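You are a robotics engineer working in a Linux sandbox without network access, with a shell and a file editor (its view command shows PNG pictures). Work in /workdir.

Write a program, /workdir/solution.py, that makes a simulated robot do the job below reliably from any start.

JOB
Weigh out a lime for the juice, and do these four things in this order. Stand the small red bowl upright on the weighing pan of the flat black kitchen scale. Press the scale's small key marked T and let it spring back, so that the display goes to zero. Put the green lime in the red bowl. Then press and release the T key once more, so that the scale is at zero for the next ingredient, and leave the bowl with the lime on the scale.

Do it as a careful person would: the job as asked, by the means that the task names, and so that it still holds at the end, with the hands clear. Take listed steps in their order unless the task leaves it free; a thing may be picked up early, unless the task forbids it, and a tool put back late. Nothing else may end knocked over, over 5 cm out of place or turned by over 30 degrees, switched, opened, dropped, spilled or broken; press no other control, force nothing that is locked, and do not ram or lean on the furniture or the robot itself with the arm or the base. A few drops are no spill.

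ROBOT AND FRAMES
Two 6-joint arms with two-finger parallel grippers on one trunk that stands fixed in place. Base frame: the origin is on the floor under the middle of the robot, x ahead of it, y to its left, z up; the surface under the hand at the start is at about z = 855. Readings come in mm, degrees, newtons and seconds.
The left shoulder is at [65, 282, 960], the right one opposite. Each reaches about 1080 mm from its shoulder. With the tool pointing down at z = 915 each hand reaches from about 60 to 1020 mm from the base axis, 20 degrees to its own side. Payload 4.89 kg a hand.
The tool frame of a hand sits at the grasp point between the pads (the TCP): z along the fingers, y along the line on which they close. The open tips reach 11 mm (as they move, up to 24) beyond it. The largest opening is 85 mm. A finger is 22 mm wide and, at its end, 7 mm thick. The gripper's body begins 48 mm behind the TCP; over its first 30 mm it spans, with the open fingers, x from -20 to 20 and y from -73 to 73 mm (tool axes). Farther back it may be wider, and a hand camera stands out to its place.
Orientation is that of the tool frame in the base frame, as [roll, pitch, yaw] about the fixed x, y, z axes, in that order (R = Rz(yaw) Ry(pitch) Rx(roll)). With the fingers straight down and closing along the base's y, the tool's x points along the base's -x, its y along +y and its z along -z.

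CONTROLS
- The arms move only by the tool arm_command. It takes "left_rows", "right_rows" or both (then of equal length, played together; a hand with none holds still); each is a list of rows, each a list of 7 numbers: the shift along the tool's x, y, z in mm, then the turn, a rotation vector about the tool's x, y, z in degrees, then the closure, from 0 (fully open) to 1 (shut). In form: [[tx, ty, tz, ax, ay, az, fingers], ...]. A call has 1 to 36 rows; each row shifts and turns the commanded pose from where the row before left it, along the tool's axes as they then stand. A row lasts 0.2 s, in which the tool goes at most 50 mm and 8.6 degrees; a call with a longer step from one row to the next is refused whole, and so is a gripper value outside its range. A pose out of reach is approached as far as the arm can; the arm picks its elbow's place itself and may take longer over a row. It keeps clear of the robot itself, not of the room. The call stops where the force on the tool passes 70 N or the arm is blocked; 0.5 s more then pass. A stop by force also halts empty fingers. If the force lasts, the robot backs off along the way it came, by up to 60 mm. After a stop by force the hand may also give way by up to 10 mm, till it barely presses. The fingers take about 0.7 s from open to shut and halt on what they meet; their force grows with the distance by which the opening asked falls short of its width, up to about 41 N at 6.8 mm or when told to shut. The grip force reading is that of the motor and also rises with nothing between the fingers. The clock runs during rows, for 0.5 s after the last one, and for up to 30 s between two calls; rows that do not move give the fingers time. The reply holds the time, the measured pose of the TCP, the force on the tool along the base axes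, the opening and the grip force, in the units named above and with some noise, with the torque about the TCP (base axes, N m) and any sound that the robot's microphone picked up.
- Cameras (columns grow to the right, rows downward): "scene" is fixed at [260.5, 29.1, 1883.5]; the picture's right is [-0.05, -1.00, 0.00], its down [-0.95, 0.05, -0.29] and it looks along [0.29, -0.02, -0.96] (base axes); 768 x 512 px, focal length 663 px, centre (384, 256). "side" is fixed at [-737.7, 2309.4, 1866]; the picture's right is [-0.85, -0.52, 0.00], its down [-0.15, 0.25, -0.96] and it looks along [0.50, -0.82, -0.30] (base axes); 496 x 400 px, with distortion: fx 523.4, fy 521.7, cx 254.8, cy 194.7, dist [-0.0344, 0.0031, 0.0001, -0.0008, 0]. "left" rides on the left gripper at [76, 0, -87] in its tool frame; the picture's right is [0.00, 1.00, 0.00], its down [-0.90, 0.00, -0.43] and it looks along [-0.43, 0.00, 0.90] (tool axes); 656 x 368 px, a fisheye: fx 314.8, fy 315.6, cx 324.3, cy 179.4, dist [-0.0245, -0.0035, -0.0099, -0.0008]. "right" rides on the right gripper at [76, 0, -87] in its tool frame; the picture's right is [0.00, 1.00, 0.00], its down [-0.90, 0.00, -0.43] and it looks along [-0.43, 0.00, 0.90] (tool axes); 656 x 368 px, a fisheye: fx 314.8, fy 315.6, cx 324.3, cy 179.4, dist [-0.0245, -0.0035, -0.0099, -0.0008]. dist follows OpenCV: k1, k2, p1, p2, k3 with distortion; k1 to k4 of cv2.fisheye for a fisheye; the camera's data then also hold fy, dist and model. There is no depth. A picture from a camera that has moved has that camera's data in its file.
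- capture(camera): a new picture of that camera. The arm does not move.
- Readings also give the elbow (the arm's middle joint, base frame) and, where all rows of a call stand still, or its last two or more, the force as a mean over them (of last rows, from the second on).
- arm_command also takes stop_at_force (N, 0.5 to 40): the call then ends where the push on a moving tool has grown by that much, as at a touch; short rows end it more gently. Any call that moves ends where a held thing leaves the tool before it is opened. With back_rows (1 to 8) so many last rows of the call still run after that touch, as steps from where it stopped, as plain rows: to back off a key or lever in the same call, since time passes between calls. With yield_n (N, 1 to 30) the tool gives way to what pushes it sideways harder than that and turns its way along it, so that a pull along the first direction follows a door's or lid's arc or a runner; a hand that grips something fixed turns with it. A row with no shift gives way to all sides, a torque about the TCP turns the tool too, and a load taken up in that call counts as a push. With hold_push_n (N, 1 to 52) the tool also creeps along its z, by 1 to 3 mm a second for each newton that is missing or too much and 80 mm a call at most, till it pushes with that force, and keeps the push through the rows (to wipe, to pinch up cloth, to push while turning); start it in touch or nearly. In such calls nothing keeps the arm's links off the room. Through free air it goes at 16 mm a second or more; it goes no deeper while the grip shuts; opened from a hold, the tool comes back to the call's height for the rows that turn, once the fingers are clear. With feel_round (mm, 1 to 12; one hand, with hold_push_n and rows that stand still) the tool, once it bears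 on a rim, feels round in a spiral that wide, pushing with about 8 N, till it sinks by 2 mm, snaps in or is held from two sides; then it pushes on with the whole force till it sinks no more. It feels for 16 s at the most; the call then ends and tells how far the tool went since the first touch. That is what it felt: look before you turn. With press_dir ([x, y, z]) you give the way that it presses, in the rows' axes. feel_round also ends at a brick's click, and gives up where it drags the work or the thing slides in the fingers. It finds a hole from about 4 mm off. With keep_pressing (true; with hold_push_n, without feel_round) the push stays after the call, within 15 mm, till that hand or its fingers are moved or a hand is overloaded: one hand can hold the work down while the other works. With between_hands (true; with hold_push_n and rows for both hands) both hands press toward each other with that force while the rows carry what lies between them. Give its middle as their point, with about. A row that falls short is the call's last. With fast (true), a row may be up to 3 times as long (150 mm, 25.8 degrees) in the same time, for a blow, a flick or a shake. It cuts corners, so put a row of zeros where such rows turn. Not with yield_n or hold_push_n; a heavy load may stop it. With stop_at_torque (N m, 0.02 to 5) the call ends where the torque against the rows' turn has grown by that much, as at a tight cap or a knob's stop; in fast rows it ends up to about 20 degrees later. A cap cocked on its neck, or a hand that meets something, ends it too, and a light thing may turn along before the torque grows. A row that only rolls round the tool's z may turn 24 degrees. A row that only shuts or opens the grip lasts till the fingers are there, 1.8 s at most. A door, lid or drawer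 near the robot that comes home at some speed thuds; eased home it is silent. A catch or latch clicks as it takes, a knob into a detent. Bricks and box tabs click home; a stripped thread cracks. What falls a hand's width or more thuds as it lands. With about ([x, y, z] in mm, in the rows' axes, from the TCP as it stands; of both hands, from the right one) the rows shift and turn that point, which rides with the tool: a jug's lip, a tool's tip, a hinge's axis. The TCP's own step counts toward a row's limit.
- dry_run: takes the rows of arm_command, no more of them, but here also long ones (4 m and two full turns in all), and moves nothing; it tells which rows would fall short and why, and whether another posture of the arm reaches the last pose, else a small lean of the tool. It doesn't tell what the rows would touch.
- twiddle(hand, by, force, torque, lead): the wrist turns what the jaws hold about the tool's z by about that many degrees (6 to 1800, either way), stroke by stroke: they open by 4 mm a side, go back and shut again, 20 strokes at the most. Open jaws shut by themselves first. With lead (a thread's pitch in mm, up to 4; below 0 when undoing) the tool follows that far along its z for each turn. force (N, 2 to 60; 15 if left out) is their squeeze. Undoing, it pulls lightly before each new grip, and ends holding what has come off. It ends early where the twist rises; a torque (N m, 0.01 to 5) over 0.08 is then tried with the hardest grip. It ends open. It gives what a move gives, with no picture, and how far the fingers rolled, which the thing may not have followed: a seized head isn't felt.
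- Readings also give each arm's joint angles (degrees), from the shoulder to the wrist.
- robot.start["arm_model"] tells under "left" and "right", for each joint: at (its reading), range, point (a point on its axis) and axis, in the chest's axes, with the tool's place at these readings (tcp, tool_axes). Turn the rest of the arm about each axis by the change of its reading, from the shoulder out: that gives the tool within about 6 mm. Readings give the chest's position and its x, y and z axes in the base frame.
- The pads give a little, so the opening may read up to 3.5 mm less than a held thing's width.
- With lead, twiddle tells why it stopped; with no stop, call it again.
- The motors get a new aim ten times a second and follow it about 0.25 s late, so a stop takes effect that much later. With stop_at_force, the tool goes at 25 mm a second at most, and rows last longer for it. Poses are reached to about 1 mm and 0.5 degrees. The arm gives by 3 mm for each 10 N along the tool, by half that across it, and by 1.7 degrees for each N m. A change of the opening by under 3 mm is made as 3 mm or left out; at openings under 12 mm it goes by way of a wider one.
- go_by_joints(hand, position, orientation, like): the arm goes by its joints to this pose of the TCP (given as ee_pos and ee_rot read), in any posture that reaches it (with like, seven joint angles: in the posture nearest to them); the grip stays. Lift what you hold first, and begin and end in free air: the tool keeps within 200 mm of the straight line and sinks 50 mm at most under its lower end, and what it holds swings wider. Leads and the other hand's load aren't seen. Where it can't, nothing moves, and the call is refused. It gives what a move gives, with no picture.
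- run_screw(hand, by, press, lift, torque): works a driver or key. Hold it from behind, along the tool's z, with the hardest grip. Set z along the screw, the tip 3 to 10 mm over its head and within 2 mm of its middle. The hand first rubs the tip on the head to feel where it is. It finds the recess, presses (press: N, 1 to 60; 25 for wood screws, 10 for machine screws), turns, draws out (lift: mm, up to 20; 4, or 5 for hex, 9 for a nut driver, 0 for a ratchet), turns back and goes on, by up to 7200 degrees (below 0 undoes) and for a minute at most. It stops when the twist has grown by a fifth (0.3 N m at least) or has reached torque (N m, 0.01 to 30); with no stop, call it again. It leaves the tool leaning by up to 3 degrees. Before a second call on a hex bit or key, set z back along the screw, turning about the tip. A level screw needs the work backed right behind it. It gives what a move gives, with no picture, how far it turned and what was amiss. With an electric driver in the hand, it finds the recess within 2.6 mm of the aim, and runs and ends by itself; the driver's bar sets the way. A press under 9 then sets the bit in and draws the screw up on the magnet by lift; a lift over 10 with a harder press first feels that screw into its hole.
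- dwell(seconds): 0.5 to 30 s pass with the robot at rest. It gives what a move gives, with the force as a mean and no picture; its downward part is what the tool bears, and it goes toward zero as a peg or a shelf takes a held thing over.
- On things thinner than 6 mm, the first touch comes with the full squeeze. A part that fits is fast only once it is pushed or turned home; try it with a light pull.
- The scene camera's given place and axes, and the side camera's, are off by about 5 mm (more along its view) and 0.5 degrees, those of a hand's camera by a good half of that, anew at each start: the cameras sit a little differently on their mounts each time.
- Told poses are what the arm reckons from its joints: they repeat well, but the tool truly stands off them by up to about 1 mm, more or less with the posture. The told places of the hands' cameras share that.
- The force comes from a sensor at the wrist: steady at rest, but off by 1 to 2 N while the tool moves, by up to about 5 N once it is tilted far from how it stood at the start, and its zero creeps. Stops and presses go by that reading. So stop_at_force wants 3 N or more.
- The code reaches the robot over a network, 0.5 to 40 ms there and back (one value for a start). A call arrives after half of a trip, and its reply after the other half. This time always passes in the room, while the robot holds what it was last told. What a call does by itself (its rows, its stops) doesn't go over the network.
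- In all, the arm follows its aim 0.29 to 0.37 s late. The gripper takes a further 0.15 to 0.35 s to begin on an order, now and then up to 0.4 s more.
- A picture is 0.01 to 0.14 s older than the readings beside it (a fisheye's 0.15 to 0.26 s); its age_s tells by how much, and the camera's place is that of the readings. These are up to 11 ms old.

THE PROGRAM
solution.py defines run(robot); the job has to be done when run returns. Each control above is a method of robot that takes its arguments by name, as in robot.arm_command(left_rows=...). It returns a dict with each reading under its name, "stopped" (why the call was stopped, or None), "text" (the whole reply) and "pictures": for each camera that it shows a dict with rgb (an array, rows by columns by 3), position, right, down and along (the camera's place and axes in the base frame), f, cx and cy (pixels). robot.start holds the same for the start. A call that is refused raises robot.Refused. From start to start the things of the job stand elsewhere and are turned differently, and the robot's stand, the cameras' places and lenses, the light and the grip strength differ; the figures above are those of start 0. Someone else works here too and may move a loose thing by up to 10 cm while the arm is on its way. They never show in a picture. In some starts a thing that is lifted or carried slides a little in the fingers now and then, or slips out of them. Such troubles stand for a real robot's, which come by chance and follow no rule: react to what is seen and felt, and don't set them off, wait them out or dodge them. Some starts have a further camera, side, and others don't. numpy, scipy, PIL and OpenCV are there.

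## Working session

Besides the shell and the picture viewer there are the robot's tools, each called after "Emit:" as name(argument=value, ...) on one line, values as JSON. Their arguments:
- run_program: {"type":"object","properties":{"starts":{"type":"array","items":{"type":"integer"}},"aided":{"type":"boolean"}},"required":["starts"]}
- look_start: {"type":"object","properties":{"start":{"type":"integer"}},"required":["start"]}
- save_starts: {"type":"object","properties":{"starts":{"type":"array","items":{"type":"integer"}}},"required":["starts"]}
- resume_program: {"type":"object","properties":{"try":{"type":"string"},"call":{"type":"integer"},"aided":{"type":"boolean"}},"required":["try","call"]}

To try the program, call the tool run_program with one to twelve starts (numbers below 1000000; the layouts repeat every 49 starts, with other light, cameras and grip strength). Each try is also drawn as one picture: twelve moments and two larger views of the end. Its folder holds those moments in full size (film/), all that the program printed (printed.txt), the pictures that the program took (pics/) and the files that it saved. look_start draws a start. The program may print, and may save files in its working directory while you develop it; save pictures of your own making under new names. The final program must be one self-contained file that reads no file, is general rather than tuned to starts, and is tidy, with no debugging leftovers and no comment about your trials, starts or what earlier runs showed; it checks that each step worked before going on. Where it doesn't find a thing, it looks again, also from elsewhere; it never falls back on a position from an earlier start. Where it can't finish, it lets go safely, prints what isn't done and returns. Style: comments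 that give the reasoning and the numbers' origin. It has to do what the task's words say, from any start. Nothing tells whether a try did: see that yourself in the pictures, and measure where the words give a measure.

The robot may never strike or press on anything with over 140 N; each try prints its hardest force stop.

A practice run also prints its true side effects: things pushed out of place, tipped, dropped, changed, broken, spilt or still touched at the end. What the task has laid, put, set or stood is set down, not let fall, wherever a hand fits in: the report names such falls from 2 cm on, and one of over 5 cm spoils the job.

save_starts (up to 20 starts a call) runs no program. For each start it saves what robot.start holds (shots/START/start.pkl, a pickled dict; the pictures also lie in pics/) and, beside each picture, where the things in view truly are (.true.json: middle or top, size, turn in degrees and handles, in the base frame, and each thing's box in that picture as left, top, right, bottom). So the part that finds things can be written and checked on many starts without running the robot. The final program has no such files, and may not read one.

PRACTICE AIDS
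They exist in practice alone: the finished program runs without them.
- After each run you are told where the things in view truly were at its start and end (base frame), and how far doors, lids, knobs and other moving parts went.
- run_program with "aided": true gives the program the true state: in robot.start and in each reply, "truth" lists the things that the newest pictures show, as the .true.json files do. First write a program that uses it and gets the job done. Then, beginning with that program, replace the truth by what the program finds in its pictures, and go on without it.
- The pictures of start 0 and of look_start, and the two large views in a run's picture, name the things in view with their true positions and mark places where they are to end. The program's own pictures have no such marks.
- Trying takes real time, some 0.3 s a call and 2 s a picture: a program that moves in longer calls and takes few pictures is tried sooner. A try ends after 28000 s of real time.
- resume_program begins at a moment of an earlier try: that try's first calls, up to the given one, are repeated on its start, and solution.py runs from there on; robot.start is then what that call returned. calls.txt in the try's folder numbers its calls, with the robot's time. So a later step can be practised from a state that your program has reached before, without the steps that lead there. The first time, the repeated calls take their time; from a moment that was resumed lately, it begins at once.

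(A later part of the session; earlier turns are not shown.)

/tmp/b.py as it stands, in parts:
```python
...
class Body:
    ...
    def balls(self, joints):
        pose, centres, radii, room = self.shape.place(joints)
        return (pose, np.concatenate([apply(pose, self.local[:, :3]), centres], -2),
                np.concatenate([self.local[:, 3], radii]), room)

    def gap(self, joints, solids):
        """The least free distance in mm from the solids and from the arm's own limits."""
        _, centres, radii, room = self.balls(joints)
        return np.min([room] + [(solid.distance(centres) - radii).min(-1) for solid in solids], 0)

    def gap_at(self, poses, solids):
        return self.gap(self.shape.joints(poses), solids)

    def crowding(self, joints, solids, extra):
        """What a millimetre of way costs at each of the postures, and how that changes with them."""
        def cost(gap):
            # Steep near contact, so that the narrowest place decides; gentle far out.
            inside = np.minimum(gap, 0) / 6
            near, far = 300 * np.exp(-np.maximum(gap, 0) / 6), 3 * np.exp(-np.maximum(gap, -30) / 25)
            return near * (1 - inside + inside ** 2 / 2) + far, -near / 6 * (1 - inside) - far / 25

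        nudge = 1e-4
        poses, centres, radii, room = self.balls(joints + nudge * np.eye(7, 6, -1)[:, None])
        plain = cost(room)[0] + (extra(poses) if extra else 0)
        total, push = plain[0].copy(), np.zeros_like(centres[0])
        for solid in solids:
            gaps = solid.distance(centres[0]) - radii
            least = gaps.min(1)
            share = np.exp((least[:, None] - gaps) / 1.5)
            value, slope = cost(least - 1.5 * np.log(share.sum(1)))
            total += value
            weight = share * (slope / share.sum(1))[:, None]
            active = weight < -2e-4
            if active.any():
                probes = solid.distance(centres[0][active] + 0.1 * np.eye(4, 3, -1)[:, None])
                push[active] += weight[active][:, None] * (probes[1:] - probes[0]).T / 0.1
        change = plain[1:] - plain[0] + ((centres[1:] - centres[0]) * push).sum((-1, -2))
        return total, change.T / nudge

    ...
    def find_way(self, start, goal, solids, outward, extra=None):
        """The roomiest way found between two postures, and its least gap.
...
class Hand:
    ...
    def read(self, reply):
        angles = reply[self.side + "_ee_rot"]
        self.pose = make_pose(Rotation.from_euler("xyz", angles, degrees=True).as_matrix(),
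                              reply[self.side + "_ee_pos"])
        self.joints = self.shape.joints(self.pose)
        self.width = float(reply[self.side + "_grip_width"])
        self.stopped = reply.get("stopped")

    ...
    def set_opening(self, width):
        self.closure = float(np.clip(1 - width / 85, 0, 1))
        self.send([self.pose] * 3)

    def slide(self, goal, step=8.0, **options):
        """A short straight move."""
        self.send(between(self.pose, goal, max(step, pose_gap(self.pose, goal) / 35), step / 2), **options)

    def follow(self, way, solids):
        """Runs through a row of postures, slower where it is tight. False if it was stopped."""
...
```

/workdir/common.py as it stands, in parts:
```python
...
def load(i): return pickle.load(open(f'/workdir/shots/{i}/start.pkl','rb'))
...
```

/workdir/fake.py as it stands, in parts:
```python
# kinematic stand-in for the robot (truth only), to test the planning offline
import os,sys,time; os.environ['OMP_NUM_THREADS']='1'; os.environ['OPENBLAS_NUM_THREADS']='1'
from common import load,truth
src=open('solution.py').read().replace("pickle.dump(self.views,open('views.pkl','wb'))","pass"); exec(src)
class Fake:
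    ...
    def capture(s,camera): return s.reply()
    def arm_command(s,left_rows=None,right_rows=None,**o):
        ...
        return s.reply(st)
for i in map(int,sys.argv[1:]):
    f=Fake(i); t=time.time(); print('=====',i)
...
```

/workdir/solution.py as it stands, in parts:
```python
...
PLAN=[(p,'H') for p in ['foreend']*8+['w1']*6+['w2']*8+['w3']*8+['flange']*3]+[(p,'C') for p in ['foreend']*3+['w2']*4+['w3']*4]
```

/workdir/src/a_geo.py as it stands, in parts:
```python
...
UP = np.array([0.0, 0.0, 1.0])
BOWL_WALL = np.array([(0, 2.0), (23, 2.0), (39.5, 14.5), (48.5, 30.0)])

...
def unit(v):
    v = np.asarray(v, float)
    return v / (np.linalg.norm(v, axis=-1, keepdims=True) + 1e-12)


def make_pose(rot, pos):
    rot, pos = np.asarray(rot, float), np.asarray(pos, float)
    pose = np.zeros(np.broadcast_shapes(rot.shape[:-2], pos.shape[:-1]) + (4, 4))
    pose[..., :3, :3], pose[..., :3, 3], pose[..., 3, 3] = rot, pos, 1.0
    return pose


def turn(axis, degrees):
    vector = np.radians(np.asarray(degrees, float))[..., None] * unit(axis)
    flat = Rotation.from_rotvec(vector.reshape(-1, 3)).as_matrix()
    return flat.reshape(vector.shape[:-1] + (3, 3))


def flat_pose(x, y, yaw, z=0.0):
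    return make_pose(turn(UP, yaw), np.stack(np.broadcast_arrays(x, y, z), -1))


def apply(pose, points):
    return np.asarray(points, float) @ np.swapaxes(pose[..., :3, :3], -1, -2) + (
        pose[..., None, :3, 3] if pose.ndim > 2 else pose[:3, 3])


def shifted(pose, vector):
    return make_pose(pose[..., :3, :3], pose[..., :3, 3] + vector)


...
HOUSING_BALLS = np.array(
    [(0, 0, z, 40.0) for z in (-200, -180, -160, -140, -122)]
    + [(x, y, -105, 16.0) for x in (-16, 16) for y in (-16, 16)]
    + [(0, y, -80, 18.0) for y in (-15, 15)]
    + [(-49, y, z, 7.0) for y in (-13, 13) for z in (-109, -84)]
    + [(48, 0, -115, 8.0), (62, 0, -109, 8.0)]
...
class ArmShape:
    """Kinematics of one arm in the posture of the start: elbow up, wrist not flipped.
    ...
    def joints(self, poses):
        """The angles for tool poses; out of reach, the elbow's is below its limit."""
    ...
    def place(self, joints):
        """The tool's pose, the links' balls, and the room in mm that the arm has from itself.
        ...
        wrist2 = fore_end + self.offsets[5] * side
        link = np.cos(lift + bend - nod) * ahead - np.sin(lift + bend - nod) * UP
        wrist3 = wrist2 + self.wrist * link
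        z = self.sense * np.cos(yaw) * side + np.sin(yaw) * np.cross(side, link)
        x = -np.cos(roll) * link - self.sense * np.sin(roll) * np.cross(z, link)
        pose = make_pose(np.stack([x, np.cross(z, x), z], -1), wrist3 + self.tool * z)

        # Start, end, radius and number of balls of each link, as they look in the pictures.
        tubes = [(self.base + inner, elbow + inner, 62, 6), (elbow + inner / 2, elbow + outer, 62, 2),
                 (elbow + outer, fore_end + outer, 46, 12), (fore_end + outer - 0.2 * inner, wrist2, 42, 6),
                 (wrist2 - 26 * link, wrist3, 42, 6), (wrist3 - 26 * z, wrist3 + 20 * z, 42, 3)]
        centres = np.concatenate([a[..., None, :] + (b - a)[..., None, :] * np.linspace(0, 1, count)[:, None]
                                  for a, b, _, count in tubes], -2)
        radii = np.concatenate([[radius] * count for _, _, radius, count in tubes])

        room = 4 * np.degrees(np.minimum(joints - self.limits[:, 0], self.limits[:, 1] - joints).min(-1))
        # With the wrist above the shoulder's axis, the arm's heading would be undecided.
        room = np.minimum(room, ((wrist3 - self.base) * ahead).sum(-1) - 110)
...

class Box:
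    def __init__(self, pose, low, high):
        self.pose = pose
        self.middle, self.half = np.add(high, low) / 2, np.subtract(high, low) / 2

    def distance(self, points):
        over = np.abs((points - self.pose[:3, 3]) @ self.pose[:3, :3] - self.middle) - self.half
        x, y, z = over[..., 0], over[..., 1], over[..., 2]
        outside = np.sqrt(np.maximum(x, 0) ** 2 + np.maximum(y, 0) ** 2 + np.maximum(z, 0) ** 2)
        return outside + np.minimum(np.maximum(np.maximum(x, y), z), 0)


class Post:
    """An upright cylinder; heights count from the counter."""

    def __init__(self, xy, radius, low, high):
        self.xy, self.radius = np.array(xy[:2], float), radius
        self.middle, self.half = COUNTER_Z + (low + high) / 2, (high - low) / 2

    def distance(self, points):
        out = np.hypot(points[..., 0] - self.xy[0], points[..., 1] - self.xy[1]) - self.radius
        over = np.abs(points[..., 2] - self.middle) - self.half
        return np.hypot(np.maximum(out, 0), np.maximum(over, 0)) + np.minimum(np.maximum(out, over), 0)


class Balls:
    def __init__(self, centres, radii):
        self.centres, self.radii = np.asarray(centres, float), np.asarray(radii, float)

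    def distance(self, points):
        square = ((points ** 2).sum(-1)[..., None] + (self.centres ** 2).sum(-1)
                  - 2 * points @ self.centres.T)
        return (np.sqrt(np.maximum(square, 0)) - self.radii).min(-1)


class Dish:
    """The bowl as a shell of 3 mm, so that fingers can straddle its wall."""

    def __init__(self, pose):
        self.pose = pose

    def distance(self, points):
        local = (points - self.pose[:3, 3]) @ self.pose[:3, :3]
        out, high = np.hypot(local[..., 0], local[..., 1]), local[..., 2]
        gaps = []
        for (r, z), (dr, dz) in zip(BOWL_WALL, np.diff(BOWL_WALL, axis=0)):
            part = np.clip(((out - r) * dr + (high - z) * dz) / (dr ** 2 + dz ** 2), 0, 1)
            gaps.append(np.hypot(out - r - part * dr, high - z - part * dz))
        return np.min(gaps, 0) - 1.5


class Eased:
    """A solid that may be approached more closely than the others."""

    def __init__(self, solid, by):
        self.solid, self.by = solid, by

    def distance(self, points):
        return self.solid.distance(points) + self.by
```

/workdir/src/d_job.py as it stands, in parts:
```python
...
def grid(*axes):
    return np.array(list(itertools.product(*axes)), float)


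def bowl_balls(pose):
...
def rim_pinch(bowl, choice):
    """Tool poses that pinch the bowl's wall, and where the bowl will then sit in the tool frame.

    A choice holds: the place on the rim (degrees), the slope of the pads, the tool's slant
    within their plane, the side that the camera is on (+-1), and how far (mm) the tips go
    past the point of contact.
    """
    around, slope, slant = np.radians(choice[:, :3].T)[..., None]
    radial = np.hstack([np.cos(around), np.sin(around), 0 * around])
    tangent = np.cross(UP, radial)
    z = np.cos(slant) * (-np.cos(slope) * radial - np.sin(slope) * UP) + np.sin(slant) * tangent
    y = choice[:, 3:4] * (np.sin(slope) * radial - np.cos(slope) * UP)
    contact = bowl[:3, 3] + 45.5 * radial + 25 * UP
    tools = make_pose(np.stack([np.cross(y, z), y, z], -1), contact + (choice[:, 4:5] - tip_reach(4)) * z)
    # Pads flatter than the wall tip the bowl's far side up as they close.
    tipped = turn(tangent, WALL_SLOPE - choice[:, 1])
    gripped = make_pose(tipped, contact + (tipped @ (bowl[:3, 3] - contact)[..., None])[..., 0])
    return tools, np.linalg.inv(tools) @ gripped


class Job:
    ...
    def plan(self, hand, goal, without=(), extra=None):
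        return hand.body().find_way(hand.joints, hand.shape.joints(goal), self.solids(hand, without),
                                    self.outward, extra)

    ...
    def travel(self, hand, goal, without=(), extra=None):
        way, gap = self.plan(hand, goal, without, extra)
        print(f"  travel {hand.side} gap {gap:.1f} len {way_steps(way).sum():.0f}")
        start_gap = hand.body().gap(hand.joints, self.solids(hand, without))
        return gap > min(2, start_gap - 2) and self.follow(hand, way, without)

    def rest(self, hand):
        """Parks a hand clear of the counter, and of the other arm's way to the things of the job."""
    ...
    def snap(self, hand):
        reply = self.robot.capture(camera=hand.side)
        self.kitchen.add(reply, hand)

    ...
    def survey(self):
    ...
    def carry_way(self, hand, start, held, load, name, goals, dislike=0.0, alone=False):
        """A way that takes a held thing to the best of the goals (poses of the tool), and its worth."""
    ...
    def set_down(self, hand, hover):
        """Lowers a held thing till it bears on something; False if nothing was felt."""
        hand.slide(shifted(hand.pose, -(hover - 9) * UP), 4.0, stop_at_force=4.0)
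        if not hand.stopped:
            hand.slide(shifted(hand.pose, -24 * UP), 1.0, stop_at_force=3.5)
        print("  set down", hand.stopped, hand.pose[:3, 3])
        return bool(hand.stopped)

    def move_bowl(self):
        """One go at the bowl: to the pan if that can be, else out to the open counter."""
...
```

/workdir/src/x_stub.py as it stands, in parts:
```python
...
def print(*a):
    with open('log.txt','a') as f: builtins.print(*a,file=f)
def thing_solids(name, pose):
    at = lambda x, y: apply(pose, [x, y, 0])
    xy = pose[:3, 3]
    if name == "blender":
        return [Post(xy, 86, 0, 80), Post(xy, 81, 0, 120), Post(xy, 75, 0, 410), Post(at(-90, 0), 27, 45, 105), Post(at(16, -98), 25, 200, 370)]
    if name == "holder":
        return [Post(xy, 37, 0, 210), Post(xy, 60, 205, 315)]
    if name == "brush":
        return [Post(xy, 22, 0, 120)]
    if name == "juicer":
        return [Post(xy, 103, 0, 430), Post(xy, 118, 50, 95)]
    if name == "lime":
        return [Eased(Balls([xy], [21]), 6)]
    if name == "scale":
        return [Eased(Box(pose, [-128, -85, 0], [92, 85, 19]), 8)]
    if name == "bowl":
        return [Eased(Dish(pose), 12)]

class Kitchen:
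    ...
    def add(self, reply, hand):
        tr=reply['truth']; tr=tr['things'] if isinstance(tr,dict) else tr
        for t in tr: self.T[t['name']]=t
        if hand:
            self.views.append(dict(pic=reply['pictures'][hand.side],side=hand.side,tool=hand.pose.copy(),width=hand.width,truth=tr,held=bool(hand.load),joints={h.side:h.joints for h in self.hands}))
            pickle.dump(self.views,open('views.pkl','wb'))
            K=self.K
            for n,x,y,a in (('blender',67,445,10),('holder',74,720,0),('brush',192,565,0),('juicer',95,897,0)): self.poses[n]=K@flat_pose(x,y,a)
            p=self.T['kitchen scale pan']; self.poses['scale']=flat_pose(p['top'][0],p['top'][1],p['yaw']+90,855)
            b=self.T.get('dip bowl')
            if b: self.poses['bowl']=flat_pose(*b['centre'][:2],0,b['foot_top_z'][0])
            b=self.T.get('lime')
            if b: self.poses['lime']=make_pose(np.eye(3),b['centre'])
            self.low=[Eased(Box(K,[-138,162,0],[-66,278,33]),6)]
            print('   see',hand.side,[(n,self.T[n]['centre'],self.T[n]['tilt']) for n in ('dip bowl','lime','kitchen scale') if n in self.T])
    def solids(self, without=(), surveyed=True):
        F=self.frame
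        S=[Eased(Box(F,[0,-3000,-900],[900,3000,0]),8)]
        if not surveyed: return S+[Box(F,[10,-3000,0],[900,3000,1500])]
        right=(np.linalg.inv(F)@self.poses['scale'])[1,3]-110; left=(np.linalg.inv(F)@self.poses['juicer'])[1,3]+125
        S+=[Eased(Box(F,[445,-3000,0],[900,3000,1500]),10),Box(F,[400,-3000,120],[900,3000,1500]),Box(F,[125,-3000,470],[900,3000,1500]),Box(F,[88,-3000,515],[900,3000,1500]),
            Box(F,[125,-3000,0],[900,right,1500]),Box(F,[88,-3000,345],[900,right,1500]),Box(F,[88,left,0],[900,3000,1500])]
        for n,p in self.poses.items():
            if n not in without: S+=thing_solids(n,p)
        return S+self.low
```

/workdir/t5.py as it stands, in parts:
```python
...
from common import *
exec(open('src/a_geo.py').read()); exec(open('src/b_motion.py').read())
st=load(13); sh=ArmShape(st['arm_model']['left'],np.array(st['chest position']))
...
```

Emit:
run_program(starts=[0], aided=true)

```text
start 0: the program ran to its end; ended at 221 s after 105 calls; force stops 0; side effects: none; picture: runs/012_start0/film.png
truly, at the start (base frame, mm): dip bowl middle [825.0, 370.0, 871.0], turned -90.0 degrees; kitchen scale pan top [648.0, -280.0, 873.0], turned -90.0 degrees; kitchen scale tare button middle [544.0, -335.0, 874.0], slid to -0.0 (shut 0.0, open 2.0); lime middle [627.0, -156.0, 876.0], turned 177.0 degrees; blender lid middle [715.0, 165.0, 1244.0], turned -70.0 degrees; blender jar middle [723.0, 143.0, 1126.0], turned -70.0 degrees; wooden turner middle [721.0, 440.0, 1012.0], turned -90.0 degrees; wooden spoon middle [731.0, 422.0, 1000.0], turned -85.0 degrees; wooden spoon middle [708.0, 457.0, 1016.0], turned -90.0 degrees; mug middle [700.0, 251.0, 1389.0], turned -125.0 degrees; mug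 middle [693.0, 360.0, 1391.0], turned -115.0 degrees; blender dial middle [618.0, 148.0, 930.0], turned to 0.0 degrees (shut 0.0, open 90.0); blender base middle [715.0, 165.0, 947.0], turned -80.0 degrees; utensil holder middle [722.0, 440.0, 940.0], turned -90.0 degrees; carrot piece middle [546.0, -100.0, 870.0], turned -90.0 degrees; kitchen scale middle [630.0, -280.0, 864.0], turned -90.0 degrees
truly, at the end (base frame, mm): dip bowl middle [825.0, 370.0, 871.0], turned -90.0 degrees; kitchen scale pan top [648.0, -280.0, 873.0], turned -90.0 degrees; kitchen scale tare button middle [544.0, -335.0, 874.0], slid to -0.0 (shut 0.0, open 2.0); lime middle [627.0, -156.0, 876.0], turned 177.0 degrees; juicer dial middle [702.0, 521.0, 925.0], turned to 0.0 degrees (shut 0.0, open 60.0); juicer middle [729.0, 617.0, 1015.0], turned -70.0 degrees; jam cabinet door middle [632.0, -573.0, 1308.0], turned to 0.0 degrees (shut 0.0, open 92.0); dressing bottle middle [690.0, 875.0, 942.0], turned -90.0 degrees; utensil holder middle [722.0, 440.0, 940.0], turned -90.0 degrees; wooden spoon middle [710.0, 458.0, 1016.0], turned -87.0 degrees; caramel jar middle [694.0, -618.0, 1220.0], turned -108.0 degrees; wooden turner middle [720.0, 440.0, 1012.0], turned -91.0 degrees; wooden spoon middle [730.0, 421.0, 1000.0], turned -87.0 degrees; evaporated milk tin middle [694.0, -514.0, 905.0], turned -80.0 degrees; honey jar middle [694.0, -716.0, 1222.0], turned -57.0 degrees; evaporated milk tin middle [695.0, -616.0, 905.0], turned -154.0 degrees
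truly, parts that move: kitchen scale tare button slides from 0 (shut) to 2 (open) mm: -0 at the start, -0 to -0 on the way, -0 at the end; blender dial turns from 0 (shut) to 90 (open) degrees: 0 at the start, 0 to 0 on the way, 0 at the end; jam cabinet door turns from 0 (shut) to 92 (open) degrees: 0 at the start, 0 to 0 on the way, 0 at the end; juicer dial turns from 0 (shut) to 60 (open) degrees: 0 at the start, 0 to 0 on the way, 0 at the end; tin cabinet door turns from 0 (shut) to 92 (open) degrees: 0 at the start, 0 to 0 on the way, 0 at the end
```

```bash
cd /workdir; grep -v see runs/012_start0/log.txt | cut -c1-150
```

```text
  travel right gap 16.0 len 481
  travel left gap 16.0 len 480
hidden
hidden
hidden
no config foreend H
no config foreend H
no config foreend H
hidden
hidden
no config w1 H
no config w1 H
hidden
no config w1 H
no config w1 H
hidden
no config w2 H
no config w2 H
no config w2 H
no config w2 H
no config w2 H
no config w2 H
no config w2 H
no config w2 H
no config w3 H
no config w3 H
no config w3 H
no config w3 H
PROBE w3 H model gap -4.1 [-17.  31. 103.  78. 158.  94.] [722. 440. 940.] [723. 440. 941.] 0.6 [-0.8, -1.8, 0.1] None
no config w3 H
no config w3 H
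no config w3 H
no config flange H
no config flange H
no config flange H
no config foreend C
no config foreend C
no config foreend C
no config w2 C
no config w2 C
no config w2 C
no config w2 C
no config w3 C
no config w3 C
no config w3 C
no config w3 C
```

```bash
cd /workdir; cat > t6.py <<'E'
import os,sys,time; os.environ['OMP_NUM_THREADS']='1'
from common import load,truth
sys.argv=['x']; exec(open('fake.py').read().split('for i in map')[0].replace("open('solution.py').read()","(open('src/a_geo.py').read()+open('/tmp/b.py').read()+open('src/x_stub.py').read()+open('src/d_job.py').read()).replace('def print(','def _p(')"))
f=Fake(0); job=Job(f); K=job.kitchen
for h in job.hands: h.slide(shifted(h.pose,[-120,0,0]),20.0)
job.snap(job.hands[0]); job.surveyed=True
hand=job.hands[0]; job.rest(job.hands[1]); hand.set_opening(22)
body=hand.body(22); nl=len(body.local); rnd=np.random.default_rng(0)
lab=np.array(['finger']*(nl-len(HOUSING_BALLS))+['flange']*5+['housing']*6+['block']*4+['cam']*10+['upper']*8+['fore']*10+['foreend']*2+['w1']*6+['w2']*6+['w3']*3)
NEAR={'foreend':['foreend','fore','w1'],'w1':['w1','foreend','w2'],'w2':['w2','w1','w3'],'w3':['w3','w2','flange'],'flange':['flange','w3','housing']}
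S=job.solids(hand); probe=S[0].solid
for part in NEAR:
    n=6000
    J=np.radians(np.column_stack([rnd.uniform(-25,35,n),rnd.uniform(15,55,n),rnd.uniform(70,135,n),rnd.uniform(-40,260,n),rnd.uniform(20,160,n),rnd.uniform(-165,165,n)]))
    pick=rnd.choice(np.flatnonzero(lab==part),n)
    for it in range(4):
        p,c,r,room=body.balls(J)
        if it==0: want=apply(K.frame,np.column_stack([rnd.uniform(45,110,n),rnd.uniform(520,800,n),r[pick]+40]))
        J=hand.shape.joints(shifted(p,want-c[np.arange(n),pick]))
    p,c,r,room=body.balls(J); d=probe.distance(c)-r
    mine=np.where(lab==part,d,999).min(1); rest=np.where(np.isin(lab,NEAR[part]),999,d).min(1)
    a=(mine>30)&(mine<55); b=rest>mine+14; e=room>20; g=body.gap(J,S[1:])>22; g2=body.gap_at(shifted(p,[0,0,-48]),S[1:])>22
    print(part,a.mean(),b.mean(),e.mean(),g.mean(),(a&b&e&g&g2).sum())
    for k in np.flatnonzero(a&b&e&g&g2)[:2]:
        print(np.degrees(J[k]).round(), body.find_way(hand.joints,J[k],[Eased(s,-12) for s in S],job.outward)[1])
E
python3 t6.py
```

```text
   see left [('dip bowl', [825.0, 370.0, 871.0], 0), ('lime', [627.0, -156.0, 876.0], 0)]
  travel right gap 16.0 len 481
foreend 0.5095 0.0 0.766 0.119 0
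w1 1.0 0.21066666666666667 0.7495 0.16766666666666666 5
[ 13.  43. 104. 234.  31. -79.] 10.064283594304356
[  7.  44. 104. 252.  25.  29.] 10.836348829184772
w2 0.24566666666666667 0.3478333333333333 0.7431666666666666 0.25216666666666665 9
[ -4.  37.  96.  21. 103. 106.] 10.504555001152724
[-23.  36.  99.  24.  96. -61.] 17.91710263081748
w3 0.5841666666666666 0.231 0.7266666666666667 0.31283333333333335 249
[-26.  28. 114.  74. 108. -99.] 12.329998644389761
[ -10.   28.  112.   45.  120. -139.] 35.99999999988529
flange 0.444 0.0 0.7048333333333333 0.174 0
```

```bash
cd /workdir; cat > t6.py <<'E'
import os,sys,time; os.environ['OMP_NUM_THREADS']='1'
from common import load,truth
sys.argv=['x']; exec(open('fake.py').read().split('for i in map')[0].replace("open('solution.py').read()","(open('src/a_geo.py').read()+open('/tmp/b.py').read()+open('src/x_stub.py').read()+open('src/d_job.py').read()).replace('def print(','def _p(')"))
f=Fake(13); job=Job(f); K=job.kitchen
job.snap(job.hands[0]); job.surveyed=True
hand=job.hands[0]; hand.set_opening(22)
body=hand.body(22); nl=len(body.local); rnd=np.random.default_rng(0)
lab=np.array(['finger']*(nl-len(HOUSING_BALLS))+['flange']*5+['housing']*6+['block']*4+['cam']*10+['upper']*8+['fore']*10+['foreend']*2+['w1']*6+['w2']*6+['w3']*3)
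NEAR={'fore':['fore','foreend'],'foreend':['foreend','fore','w1'],'w1':['w1','foreend','w2','fore'],'w2':['w2','w1','w3'],'w3':['w3','w2','flange'],'flange':['flange','w3','housing'],'block':['block','housing']}
hold=K.poses['holder'][:3,3]; S=job.solids(hand,('holder',),True); H=Post(hold,37,0,170); spoons=Post(hold,62,200,320)
out=[]
for part,kind,num in [('foreend','H',7),('w1','H',6),('w2','H',6),('w3','H',5),('flange','H',3),('block','H',3),('w1','C',5),('w2','C',5),('w3','C',4)]:
  probe=H if kind=='H' else S[0].solid
  others=S+[spoons] if kind=='H' else S[1:]+[spoons,H]
  got=[]
  for rep in range(25):
    n=6000
    J=np.radians(np.column_stack([rnd.uniform(-25,35,n),rnd.uniform(25,55,n),rnd.uniform(70,125,n),rnd.uniform(-40,260,n),rnd.uniform(20,160,n),rnd.uniform(-165,165,n)]))
    pick=rnd.choice(np.flatnonzero(lab==part),n); a=np.radians(rnd.uniform(140,290,n))
    for it in range(4):
        p,c,r,room=body.balls(J)
        if it==0:
            if kind=='H': want=hold+np.column_stack([np.cos(a)*(37+r[pick]+38),np.sin(a)*(37+r[pick]+38),rnd.uniform(60,150,n)])
            else: want=apply(K.frame,np.column_stack([rnd.uniform(30,110,n),rnd.uniform(520,800,n),r[pick]+38]))
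        J=hand.shape.joints(shifted(p,want-c[np.arange(n),pick]))
    p,c,r,room=body.balls(J); d=probe.distance(c)-r
    mine=np.where(lab==part,d,999).min(1); rest=np.where(np.isin(lab,NEAR[part]),999,d).min(1)
    dirn=np.column_stack([-np.cos(a),-np.sin(a),0*a]) if kind=='H' else np.tile([0,0,-1.],(n,1))
    ok=np.flatnonzero((mine>33)&(mine<42)&(rest>mine+12)&(room>20)&(d.min(1)>mine-1.5))
    for k in ok:
        if body.gap_at(np.stack([p[k],shifted(p[k],40*dirn[k])]),others).min()>(16 if kind=='H' else 24) and body.gap(J[k],others)>26: got.append((part,kind,J[k].round(4).tolist(),dirn[k].round(4).tolist()))
    if len(got)>=3*num: break
  print(part,kind,len(got)); out+=got[:num]
open('/tmp/plan.py','w').write('PLAN='+repr(out)+'\n')
E
time python3 t6.py
cat > src/x_probe.py <<'E'

def run(robot):
    job=Job(robot); K=job.kitchen
    for h in job.hands: h.slide(shifted(h.pose,[-120,0,0]),20.0)
    job.snap(job.hands[0]); job.surveyed=True
    hand=job.hands[0]; job.rest(job.hands[1]); hand.set_opening(22)
    last={}
    def cmd(d):
        r=robot.arm_command(left_rows=[[*map(float,hand.pose[:3,:3].T@d),0,0,0,hand.closure]]); hand.read(r); last['r']=r
        t=r['truth']; t=t['things'] if isinstance(t,dict) else t
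        w=[x for x in t if x['name']=='utensil holder']
        return np.array(w[0]['centre']) if w else None
    hold=K.poses['holder'][:3,3].copy(); robot.capture(camera='scene')
    body=hand.body(22); out=[]
    for part,kind,J,dirn in PLAN:
        J=np.array(J); dirn=np.array(dirn)
        S=job.solids(hand,('holder',)); H=Post(hold,37,0,170); spoons=Post(hold,62,200,320)
        probe=H if kind=='H' else S[0].solid
        way,gap=body.find_way(hand.joints,J,[Eased(s,-14) for s in S+[H,spoons]],job.outward)
        if gap<4: print('no way',part,kind,gap); continue
        if not hand.follow(way,[]): print('stopped',hand.stopped); continue
        w0=cmd(dirn*6)
        for cam in ('scene','side','left'):
            if w0 is None and kind=='H': robot.capture(camera=cam); w0=cmd(0*dirn)
        if w0 is None and kind=='H': print('hidden'); cmd(-6*dirn); continue
        p0=hand.pose.copy(); gone=0
        for step in range(26):
            w=cmd(dirn*1.7); gone+=1.7
            lag=gone-(hand.pose[:3,3]-p0[:3,3])@dirn
            if kind=='H' and (w is None or np.abs(w-w0).max()>=1) or kind=='C' and lag>2.6 or hand.stopped: break
        pp,cc,rr,_=body.balls(hand.joints)
        print('PROBE',part,kind,'gap',round((probe.distance(cc)-rr).min(),1),np.degrees(hand.joints).round(),w0,w,round(lag,1),last['r']['left_ft_force'],hand.stopped)
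        out.append(dict(part=part,kind=kind,pose=hand.pose.copy(),joints=hand.joints,read=last['r']['left_joint angles'],w0=w0,w=w,dirn=dirn,lag=lag,force=last['r']['left_ft_force']))
        pickle.dump(out,open('probes.pkl','wb'))
        w=cmd(-dirn*min(gone+6,49))
E
cat src/a_geo.py /tmp/b.py src/x_stub.py src/d_job.py src/x_probe.py /tmp/plan.py > solution.py
```

```text
   see left [('dip bowl', [935.0, 362.0, 871.0], 0), ('lime', [667.0, -147.0, 876.0], 0)]
foreend H 24
w1 H 3
w2 H 0
w3 H 15
flange H 0
block H 9
w1 C 0
w2 C 9
w3 C 200
real	0m48.156s
user	0m47.402s
sys	0m0.500s
```

Emit:
run_program(starts=[62], aided=true)

```text
start 62: the program ran to its end; ended at 496 s after 497 calls; force stops 0; side effects: none; picture: runs/013_start62/film.png
truly, at the start (base frame, mm): dip bowl middle [935.0, 362.0, 871.0], turned 12.0 degrees; kitchen scale pan top [698.0, -330.0, 873.0], turned -90.0 degrees; kitchen scale tare button middle [594.0, -385.0, 874.0], slid to -0.0 (shut 0.0, open 2.0); lime middle [667.0, -147.0, 876.0], turned 89.0 degrees; wooden turner middle [771.0, 390.0, 1012.0], turned -90.0 degrees; wooden spoon middle [781.0, 372.0, 1000.0], turned -85.0 degrees; wooden spoon middle [758.0, 407.0, 1016.0], turned -90.0 degrees; blender jar middle [773.0, 93.0, 1126.0], turned -70.0 degrees; utensil holder middle [772.0, 390.0, 940.0], turned -90.0 degrees; blender dial middle [668.0, 98.0, 930.0], turned to 0.0 degrees (shut 0.0, open 90.0); blender lid middle [765.0, 115.0, 1244.0], turned -70.0 degrees; blender base middle [765.0, 115.0, 947.0], turned -80.0 degrees; juicer dial middle [752.0, 471.0, 925.0], turned to 0.0 degrees (shut 0.0, open 60.0); carrot piece middle [596.0, -150.0, 870.0], turned -90.0 degrees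; pastry brush middle [890.0, 235.0, 915.0], turned -90.0 degrees; carrot piece middle [596.0, -110.0, 870.0], turned -90.0 degrees
truly, at the end (base frame, mm): dip bowl middle [935.0, 362.0, 871.0], turned 12.0 degrees; kitchen scale pan top [698.0, -330.0, 873.0], turned -90.0 degrees; kitchen scale tare button middle [594.0, -385.0, 874.0], slid to -0.0 (shut 0.0, open 2.0); lime middle [667.0, -147.0, 876.0], turned 89.0 degrees; jam cabinet door middle [682.0, -623.0, 1308.0], turned to 0.0 degrees (shut 0.0, open 92.0); jam jar middle [744.0, -563.0, 1227.0], turned -123.0 degrees; wooden spoon middle [760.0, 408.0, 1015.0], turned -81.0 degrees; juicer middle [793.0, 571.0, 1015.0], turned -69.0 degrees; wooden turner middle [770.0, 390.0, 1012.0], turned -99.0 degrees; kitchen scale middle [680.0, -330.0, 864.0], turned -90.0 degrees; utensil holder middle [775.0, 390.0, 940.0], turned -90.0 degrees; juicer pusher middle [813.0, 579.0, 1134.0], turned -89.0 degrees; wooden spoon middle [776.0, 370.0, 1000.0], turned -104.0 degrees; evaporated milk tin middle [744.0, -564.0, 905.0], turned -80.0 degrees; oregano jar middle [742.0, -434.0, 1388.0], turned -130.0 degrees
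truly, parts that move: kitchen scale tare button slides from 0 (shut) to 2 (open) mm: -0 at the start, -0 to -0 on the way, -0 at the end; blender dial turns from 0 (shut) to 90 (open) degrees: 0 at the start, 0 to 0 on the way, 0 at the end; juicer dial turns from 0 (shut) to 60 (open) degrees: 0 at the start, 0 to 0 on the way, 0 at the end; jam cabinet door turns from 0 (shut) to 92 (open) degrees: 0 at the start, 0 to 0 on the way, 0 at the end
```

```bash
cd /workdir; grep -v see runs/013_start62/log.txt | cut -c1-150
```

```text
  travel right gap 16.0 len 553
hidden
hidden
hidden
hidden
hidden
hidden
hidden
hidden
hidden
hidden
PROBE w3 H gap -5.7 [ -5.  39.  86.  51.  46. -48.] [772. 390. 940.] [773. 390. 940.] 0.1 [2.6, 2.6, -0.2] None
PROBE w3 H gap -5.4 [-12.  35.  91.  62.  96.   1.] [772. 390. 940.] [773. 390. 940.] -0.3 [-1.0, 1.9, 0.1] None
PROBE w3 H gap -2.8 [-9. 35. 91. 67. 44.  4.] [772. 390. 940.] [773. 390. 940.] 0.2 [1.9, 2.4, -0.8] None
PROBE w3 H gap -6.9 [ -9.  38.  89.  54. 109. -92.] [772. 390. 940.] [773. 390. 940.] 0.6 [-2.1, 1.9, 1.1] None
PROBE w3 H gap -8.5 [ -10.   38.   88.   52.   83. -118.] [773. 390. 940.] [774. 390. 941.] 0.7 [-0.5, 2.2, -0.1] None
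PROBE block H gap -4.4 [-18.  29. 106. 134.  38.  -6.] [773. 390. 940.] [775. 390. 940.] -0.2 [1.5, 0.8, 0.0] None
PROBE block H gap -9.4 [ -8.  36. 111. 196.  70.  50.] [775. 390. 940.] [776. 391. 941.] 0.4 [-0.2, -2.5, 2.0] None
PROBE block H gap -6.9 [-19.  34. 113. 180.  31.  28.] [775. 390. 940.] [776. 391. 940.] -0.8 [1.0, 0.5, 1.1] None
PROBE w2 C gap 0.6 [  9.  49.  95. 253.  27.  69.] None None 3.0 [3.0, 2.3, 0.6] None
PROBE w2 C gap 2.5 [  8.  51.  91. 261.  25. 103.] None None 4.1 [2.8, 3.4, -0.5] None
PROBE w2 C gap 0.9 [  7.  48.  98. 255.  29.  59.] None None 2.9 [3.1, 2.6, 0.1] None
PROBE w2 C gap 2.0 [  6.  49.  96. 261.  33. 117.] None None 4.3 [1.8, 3.2, 0.1] None
PROBE w2 C gap 1.5 [  8.  49.  95. 258.  21.  32.] None None 3.5 [2.0, 2.4, 0.0] None
PROBE w3 C gap -2.5 [-12.  42.  95.   6.  83. 136.] [775. 390. 940.] [775. 390. 940.] 4.1 [-0.8, 4.9, 0.3] None
PROBE w3 C gap -4.0 [  7.  44.  90.  37. 113. 125.] [775. 390. 940.] [775. 390. 940.] 3.8 [-3.5, 2.8, 0.2] None
PROBE w3 C gap -3.5 [ -6.  43.  91.  32. 128.  86.] [775. 390. 940.] [775. 390. 940.] 3.3 [-3.4, 2.7, 0.0] None
stopped None
```

```bash
cd /workdir; sed -i "s/for part,kind,num in .*/for part,kind,num in [('foreend','H',14),('w1','H',5)]:/; s/range(25)/range(45)/; s/rnd.uniform(140,290,n)/rnd.uniform(115,290,n)/" t6.py; python3 t6.py; python3 - <<'E'
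s=open('src/x_probe.py').read()
s=s.replace("""        w=[x for x in t if x['name']=='utensil holder']
        return np.array(w[0]['centre']) if w else None""","""        w=[x for x in t if x['name']=='wooden turner']
        return np.array(w[0]['centre']) if w else None""")
open('src/x_probe.py','w').write(s)
E
cat src/a_geo.py /tmp/b.py src/x_stub.py src/d_job.py src/x_probe.py /tmp/plan.py > solution.py
```

```text
   see left [('dip bowl', [935.0, 362.0, 871.0], 0), ('lime', [667.0, -147.0, 876.0], 0)]
foreend H 45
w1 H 11
```

Emit:
run_program(starts=[62], aided=true)

```text
start 62: the program ran to its end; ended at 275 s after 243 calls; force stops 0; side effects: none; picture: runs/014_start62/film.png
truly, at the start (base frame, mm): dip bowl middle [935.0, 362.0, 871.0], turned 12.0 degrees; kitchen scale pan top [698.0, -330.0, 873.0], turned -90.0 degrees; kitchen scale tare button middle [594.0, -385.0, 874.0], slid to -0.0 (shut 0.0, open 2.0); lime middle [667.0, -147.0, 876.0], turned 89.0 degrees; wooden turner middle [771.0, 390.0, 1012.0], turned -90.0 degrees; wooden spoon middle [781.0, 372.0, 1000.0], turned -85.0 degrees; wooden spoon middle [758.0, 407.0, 1016.0], turned -90.0 degrees; blender jar middle [773.0, 93.0, 1126.0], turned -70.0 degrees; utensil holder middle [772.0, 390.0, 940.0], turned -90.0 degrees; blender dial middle [668.0, 98.0, 930.0], turned to 0.0 degrees (shut 0.0, open 90.0); blender lid middle [765.0, 115.0, 1244.0], turned -70.0 degrees; blender base middle [765.0, 115.0, 947.0], turned -80.0 degrees; juicer dial middle [752.0, 471.0, 925.0], turned to 0.0 degrees (shut 0.0, open 60.0); carrot piece middle [596.0, -150.0, 870.0], turned -90.0 degrees; pastry brush middle [890.0, 235.0, 915.0], turned -90.0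 degrees; carrot piece middle [596.0, -110.0, 870.0], turned -90.0 degrees
truly, at the end (base frame, mm): dip bowl middle [935.0, 362.0, 871.0], turned 12.0 degrees; kitchen scale pan top [698.0, -330.0, 873.0], turned -90.0 degrees; kitchen scale tare button middle [594.0, -385.0, 874.0], slid to -0.0 (shut 0.0, open 2.0); lime middle [667.0, -147.0, 876.0], turned 89.0 degrees; blender lid middle [765.0, 115.0, 1244.0], turned -70.0 degrees; blender jar middle [773.0, 93.0, 1126.0], turned -70.0 degrees; blender dial middle [668.0, 98.0, 930.0], turned to 0.0 degrees (shut 0.0, open 90.0); mug middle [750.0, 201.0, 1389.0], turned -125.0 degrees; mug middle [743.0, 310.0, 1391.0], turned -115.0 degrees; wooden turner middle [771.0, 391.0, 1012.0], turned -102.0 degrees; wooden spoon middle [776.0, 370.0, 999.0], turned -111.0 degrees; wooden spoon middle [761.0, 408.0, 1015.0], turned -86.0 degrees; jam cabinet door middle [682.0, -623.0, 1308.0], turned to 0.0 degrees (shut 0.0, open 92.0); jam jar middle [744.0, -563.0, 1227.0], turned -123.0 degrees; herb tea box middle [752.0, 21.0, 1381.0], turned -83.0 degrees; blender base middle [765.0, 115.0, 947.0], turned -80.0 degrees
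truly, parts that move: kitchen scale tare button slides from 0 (shut) to 2 (open) mm: -0 at the start, -0 to -0 on the way, -0 at the end; blender dial turns from 0 (shut) to 90 (open) degrees: 0 at the start, 0 to 0 on the way, 0 at the end; juicer dial turns from 0 (shut) to 60 (open) degrees: 0 at the start, 0 to 0 on the way, 0 at the end; jam cabinet door turns from 0 (shut) to 92 (open) degrees: 0 at the start, 0 to 0 on the way, 0 at the end; mug cabinet door turns from 0 (shut) to 92 (open) degrees: 0 at the start, 0 to 0 on the way, 0 at the end
```

```bash
cd /workdir; grep -v see runs/014_start62/log.txt | cut -c1-130; python3 - <<'E'
import pickle
from common import *
exec(open('src/a_geo.py').read())
st=load(13); sh=ArmShape(st['arm_model']['left'],np.array(st['chest position']))
for o in pickle.load(open('runs/014_start62/probes.pkl','rb')):
    j=o['joints']; p,c,r,_=sh.place(j); fe=c[19]; ax=unit(c[19]-c[8]); side=unit(c[20]-c[25]); up=np.cross(side,ax); up*=np.sign(up[2])
    d=np.array([772,390,fe[2]])-fe; n=unit(d)
    print(o['part'],'extent',round(np.linalg.norm(d)-37,1),'dir(ax,side,up)',np.round([n@ax,n@side,n@up],2),'z',round(fe[2]-855),'nod',round(np.degrees(j[3])))
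E
```

```text
  travel right gap 16.0 len 553
PROBE foreend H gap 16.0 [  1.  49.  83. -28.  64.  -2.] [ 771.  390. 1012.] [ 774.  390. 1013.] -0.5 [-0.3, 4.3, -0.2] None
PROBE foreend H gap 16.9 [  1.  48.  83. -16.  57.  92.] [ 772.  390. 1012.] [ 773.  390. 1012.] -0.0 [0.7, 5.1, -0.1] None
PROBE foreend H gap 17.6 [  1.  48.  83. -27.  39.  58.] [ 771.  390. 1012.] [ 772.  390. 1012.] 0.7 [0.8, 4.5, 0.2] None
PROBE foreend H gap 15.6 [  2.  52.  83. -45.  56.  94.] [ 771.  390. 1012.] [ 772.  390. 1012.] -0.0 [0.0, 4.4, -0.5] None
PROBE foreend H gap 15.3 [  3.  48.  82. -17.  85. 141.] [ 772.  390. 1012.] [ 774.  390. 1012.] -0.0 [-1.5, 4.4, -1.0] None
PROBE foreend H gap 15.4 [  2.  49.  82. -19.  41. -42.] [ 771.  390. 1012.] [ 773.  390. 1012.] 0.0 [0.7, 4.4, -0.1] None
PROBE foreend H gap 14.8 [  2.  50.  82. -39.  40. -88.] [ 772.  390. 1012.] [ 773.  390. 1012.] 0.1 [1.0, 4.4, -0.3] None
PROBE foreend H gap 15.0 [  1.  48.  82. -35.  75.  85.] [ 772.  391. 1012.] [ 773.  390. 1012.] -0.1 [-0.9, 4.4, -0.7] None
PROBE foreend H gap 14.5 [  3.  50.  82. -44.  87.  22.] [ 772.  390. 1012.] [ 775.  391. 1013.] 0.2 [-0.9, 3.6, 0.0] None
PROBE foreend H gap 14.0 [  2.  48.  82. -29.  57.  63.] [ 770.  391. 1012.] [ 773.  390. 1013.] -1.1 [0.6, 3.8, -0.4] None
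PROBE foreend H gap 13.5 [  2.  50.  82. -47.  61. -39.] [ 771.  391. 1012.] [ 774.  391. 1013.] -0.4 [-0.1, 4.0, -1.0] None
PROBE foreend H gap 14.3 [   2.   49.   82.  -27.   35. -100.] [ 771.  391. 1012.] [ 773.  391. 1012.] -0.2 [1.0, 3.8, -1.0] None
PROBE foreend H gap 15.0 [  2.  49.  82. -44.  70. 100.] [ 770.  391. 1012.] [ 771.  391. 1012.] 0.0 [-1.1, 4.7, 0.2] None
PROBE foreend H gap 14.2 [  2.  49.  82. -39.  80.  27.] [ 770.  391. 1012.] [ 772.  391. 1012.] 0.4 [-0.7, 5.6, -0.7] None
PROBE w1 H gap 12.9 [  5.  48.  81. -34.  94.  75.] [ 771.  391. 1012.] [ 774.  391. 1013.] -0.0 [-2.1, 3.1, 0.2] None
PROBE w1 H gap 16.3 [  3.  49.  82. -39.  60. 134.] [ 768.  391. 1012.] [ 769.  391. 1012.] -0.5 [-0.2, 4.9, -0.2] None
hidden
PROBE w1 H gap 14.2 [  4.  49.  82. -41.  89. 160.] [ 771.  391. 1012.] [ 774.  391. 1013.] -1.0 [-1.5, 4.3, 0.1] None
PROBE w1 H gap 16.1 [  4.  49.  82. -33.  81. -38.] [ 771.  391. 1012.] [ 772.  391. 1012.] 0.7 [-1.2, 4.7, 0.2] None
foreend extent 61.8 dir(ax,side,up) [ 0.74 -0.08  0.67] z 119 nod -28
foreend extent 62.7 dir(ax,side,up) [ 0.75 -0.12  0.65] z 134 nod -16
foreend extent 63.4 dir(ax,side,up) [ 0.75 -0.1   0.65] z 130 nod -27
foreend extent 61.4 dir(ax,side,up) [ 0.72 -0.    0.7 ] z 96 nod -45
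foreend extent 61.1 dir(ax,side,up) [0.76 0.14 0.64] z 136 nod -17
foreend extent 61.2 dir(ax,side,up) [0.75 0.   0.66] z 129 nod -19
foreend extent 60.6 dir(ax,side,up) [ 0.74 -0.02  0.67] z 114 nod -39
foreend extent 60.8 dir(ax,side,up) [ 0.76 -0.05  0.65] z 133 nod -35
foreend extent 60.3 dir(ax,side,up) [0.73 0.16 0.66] z 117 nod -44
foreend extent 59.8 dir(ax,side,up) [ 0.76 -0.04  0.65] z 135 nod -29
foreend extent 59.3 dir(ax,side,up) [0.74 0.02 0.67] z 117 nod -47
foreend extent 60.1 dir(ax,side,up) [ 0.75 -0.02  0.66] z 128 nod -27
foreend extent 60.8 dir(ax,side,up) [0.75 0.   0.66] z 124 nod -44
foreend extent 60.0 dir(ax,side,up) [0.76 0.01 0.65] z 129 nod -39
w1 extent 60.8 dir(ax,side,up) [0.72 0.35 0.59] z 139 nod -34
w1 extent 62.1 dir(ax,side,up) [0.73 0.2  0.65] z 120 nod -39
w1 extent 60.0 dir(ax,side,up) [0.74 0.24 0.62] z 134 nod -41
w1 extent 61.9 dir(ax,side,up) [0.73 0.28 0.63] z 130 nod -33
```

```bash
cd /workdir
python3 - <<'E'
s=open('src/a_geo.py').read()
s=s.replace('''        tubes = [(self.base + inner, elbow + inner, 62, 6), (elbow + inner / 2, elbow + outer, 62, 2),
                 (elbow + outer, fore_end + outer, 46, 12), (fore_end''','''        # The forearm touches things some 26 mm sooner than its end looks.
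        fore_tip = fore_end + 26 * unit(fore_end - elbow)
        tubes = [(self.base + inner, elbow + inner, 62, 6), (elbow + inner / 2, elbow + outer, 62, 2),
                 (elbow + outer, fore_tip + outer, 48, 12), (fore_end''')
s=s[:s.index("class Eased:")]
s=s.replace('''class Box:
    def __init__(self, pose, low, high):
        self.pose = pose''','''class Solid:
    """A gap to a solid counts `weight` times: what is well known and takes no harm may be passed closely."""

    weight = 1.0

    def weighted(self, weight):
        self.weight = weight
        return self

    def gaps(self, centres, radii):
        return self.weight * (self.distance(centres) - radii)


class Box(Solid):
    def __init__(self, pose, low, high):
        self.pose = pose''').replace("class Post:","class Post(Solid):").replace("class Balls:","class Balls(Solid):").replace("class Dish:","class Dish(Solid):")
s=s.replace("as a shell of 3 mm","as a shell of 5 mm").replace("np.min(gaps, 0) - 1.5","np.min(gaps, 0) - 2.5")
s=s.replace("BOWL_WALL = np.array([(0, 2.0), (23, 2.0), (39.5, 14.5), (48.5, 30.0)])","BOWL_WALL = np.array([(0, 2.5), (23, 2.5), (39, 15.0), (47, 29.0)])")
open('src/a_geo.py','w').write(s.rstrip()+"\n")
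s=open('/tmp/b.py').read()
s=s.replace("[(solid.distance(centres) - radii).min(-1) for solid in solids]","[solid.gaps(centres, radii).min(-1) for solid in solids]")
s=s.replace("gaps = solid.distance(centres[0]) - radii","gaps = solid.gaps(centres[0], radii)")
s=s.replace("probes = solid.distance(centres[0][active] + 0.1 * np.eye(4, 3, -1)[:, None])","probes = solid.gaps(centres[0][active] + 0.1 * np.eye(4, 3, -1)[:, None], 0.0)")
open('src/b_motion.py','w').write(s)
s=open('src/x_stub.py').read()
s=s.replace("Eased(Balls([xy], [21]), 6)","Balls([xy], [21]).weighted(1.5)").replace("Eased(Box(pose, [-128, -85, 0], [92, 85, 19]), 8)","Box(pose, [-128, -85, 0], [92, 85, 19]).weighted(2)").replace("Eased(Dish(pose), 12)","Dish(pose).weighted(2.5)")
s=s.replace("Eased(Box(K,[-138,162,0],[-66,278,33]),6)","Box(K,[-138,162,0],[-66,278,33]).weighted(1.5)").replace("Eased(Box(F,[0,-3000,-900],[900,3000,0]),8)","Box(F,[0,-3000,-900],[900,3000,0]).weighted(2.5)").replace("Eased(Box(F,[445,-3000,0],[900,3000,1500]),10)","Box(F,[445,-3000,0],[900,3000,1500]).weighted(2)")
open('src/x_stub.py','w').write(s)
s=open('src/d_job.py').read()
s=s.replace('''the side that the camera is on (+-1), and how far (mm) the tips go
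    past the point of contact.''','''the side that the camera is on (+-1), how far (mm) the tips go
    past the point of contact, and the opening beforehand.''')
open('src/d_job.py','w').write(s)
E
grep -n Eased src/*.py | grep -v probe
cat > src/x_pinch.py <<'E'

def run(robot):
    job=Job(robot); K=job.kitchen
    job.survey(); hand=job.hands[0]
    spot=apply(K.frame,[105,600,15])
    job.bowl_way=lambda hand,start,held,alone=False:(*job.carry_way(hand,start,held,bowl_balls(held),"bowl",make_pose(turn(UP,np.arange(0,360,10)),spot)@np.linalg.inv(held),alone=alone),True)
    job.move_bowl()
    rnd=np.random.default_rng(3); out=[]
    def B(r=None):
        job.snap(hand); return K.T['dip bowl']
    for slope,slant,depth,opening in PLAN:
        bowl=K.poses['bowl']; ch=grid(range(0,360,6),(slope,),(slant,-slant),(-1,1),(depth,))
        tools,helds=rim_pinch(bowl,ch); body=hand.body(opening)
        # sideways offset that centres the open fingers
        best=None
        for off in range(-8,9):
            t=shifted(tools,off*ch[:,3:4]*tools[:,:3,1]); g=body.gap_at(t,[Dish(bowl),Box(K.frame,[0,-3000,-900],[900,3000,0])])
            g2=body.gap_at(t,job.solids(hand,('bowl',))[1:]); g2=np.minimum(g2,body.gap_at(shifted(t,-40*t[:,:3,2]),job.solids(hand,('bowl',))[1:]))
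            if not USEOFF and off: continue
            sc=np.where(g2>14,g,-99)+rnd.uniform(0,0.2,len(g))-0.02*abs(off); k=np.argmax(sc)
            if best is None or sc[k]>best[0]: best=sc[k],t[k],helds[k],off,ch[k]
        g,tool,held,off,c=best
        if g<0.3: print('RES no room',slope,slant,depth,opening,round(g,1)); continue
        hand.set_opening(opening)
        if not job.travel(hand,tool): print('RES no way',slope,slant,depth,opening); continue
        b0=dict(B()); hand.set_opening(0); w=hand.width
        hand.slide(shifted(hand.pose,12*UP),3.0); b=dict(B())
        pred=hand.pose@held
        print('RES',slope,slant,depth,opening,'off',off,'gap',round(g,1),'rel',round((c[0]-b0['yaw'])%36),'pre',np.round(np.array(b0['centre'])-apply(bowl,[0,0,16])),'w',w,hand.width,'err',np.round(np.array(b['centre'])-apply(pred,[0,0,15.5])),'tilt',b['tilt'],round(math.degrees(math.acos(min(1,pred[2,2])))))
        if hand.width>2:
            goal=flat_pose(*spot[:2],0,855+15); rot=Rotation.from_matrix(pred[:3,:3]).as_rotvec(); 
            lev=make_pose(Rotation.from_rotvec(np.cross(pred[:3,2],UP)).as_matrix()@pred[:3,:3],goal[:3,3])@np.linalg.inv(held)
            hand.slide(shifted(hand.pose,8*UP),4.0); hand.slide(lev,6.0); job.set_down(hand,15)
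        hand.set_opening(26); hand.slide(shifted(hand.pose,-35*hand.pose[:3,2]),6.0); B()
USEOFF=True
PLAN=[(62,0,8,22),(62,30,8,22),(62,45,8,22),(62,55,8,22),(62,30,4,22),(62,45,4,22),(62,0,2,22),(55,0,8,22),(55,35,8,22),(55,50,6,22),(48,0,8,24),(48,35,8,24),(48,0,4,22),(42,0,8,26),(42,35,8,26),(42,0,4,22),(42,0,12,30),(36,0,8,28),(36,0,12,32),(36,20,10,30),(36,0,4,22),(31,0,8,28),(31,0,12,32),(31,20,12,32),(31,0,15,34),(31,0,4,22),(26,0,12,34),(26,0,16,36)]
E
cat src/a_geo.py src/b_motion.py src/x_stub.py src/d_job.py src/x_pinch.py > solution.py
```

```text
(no output)
```

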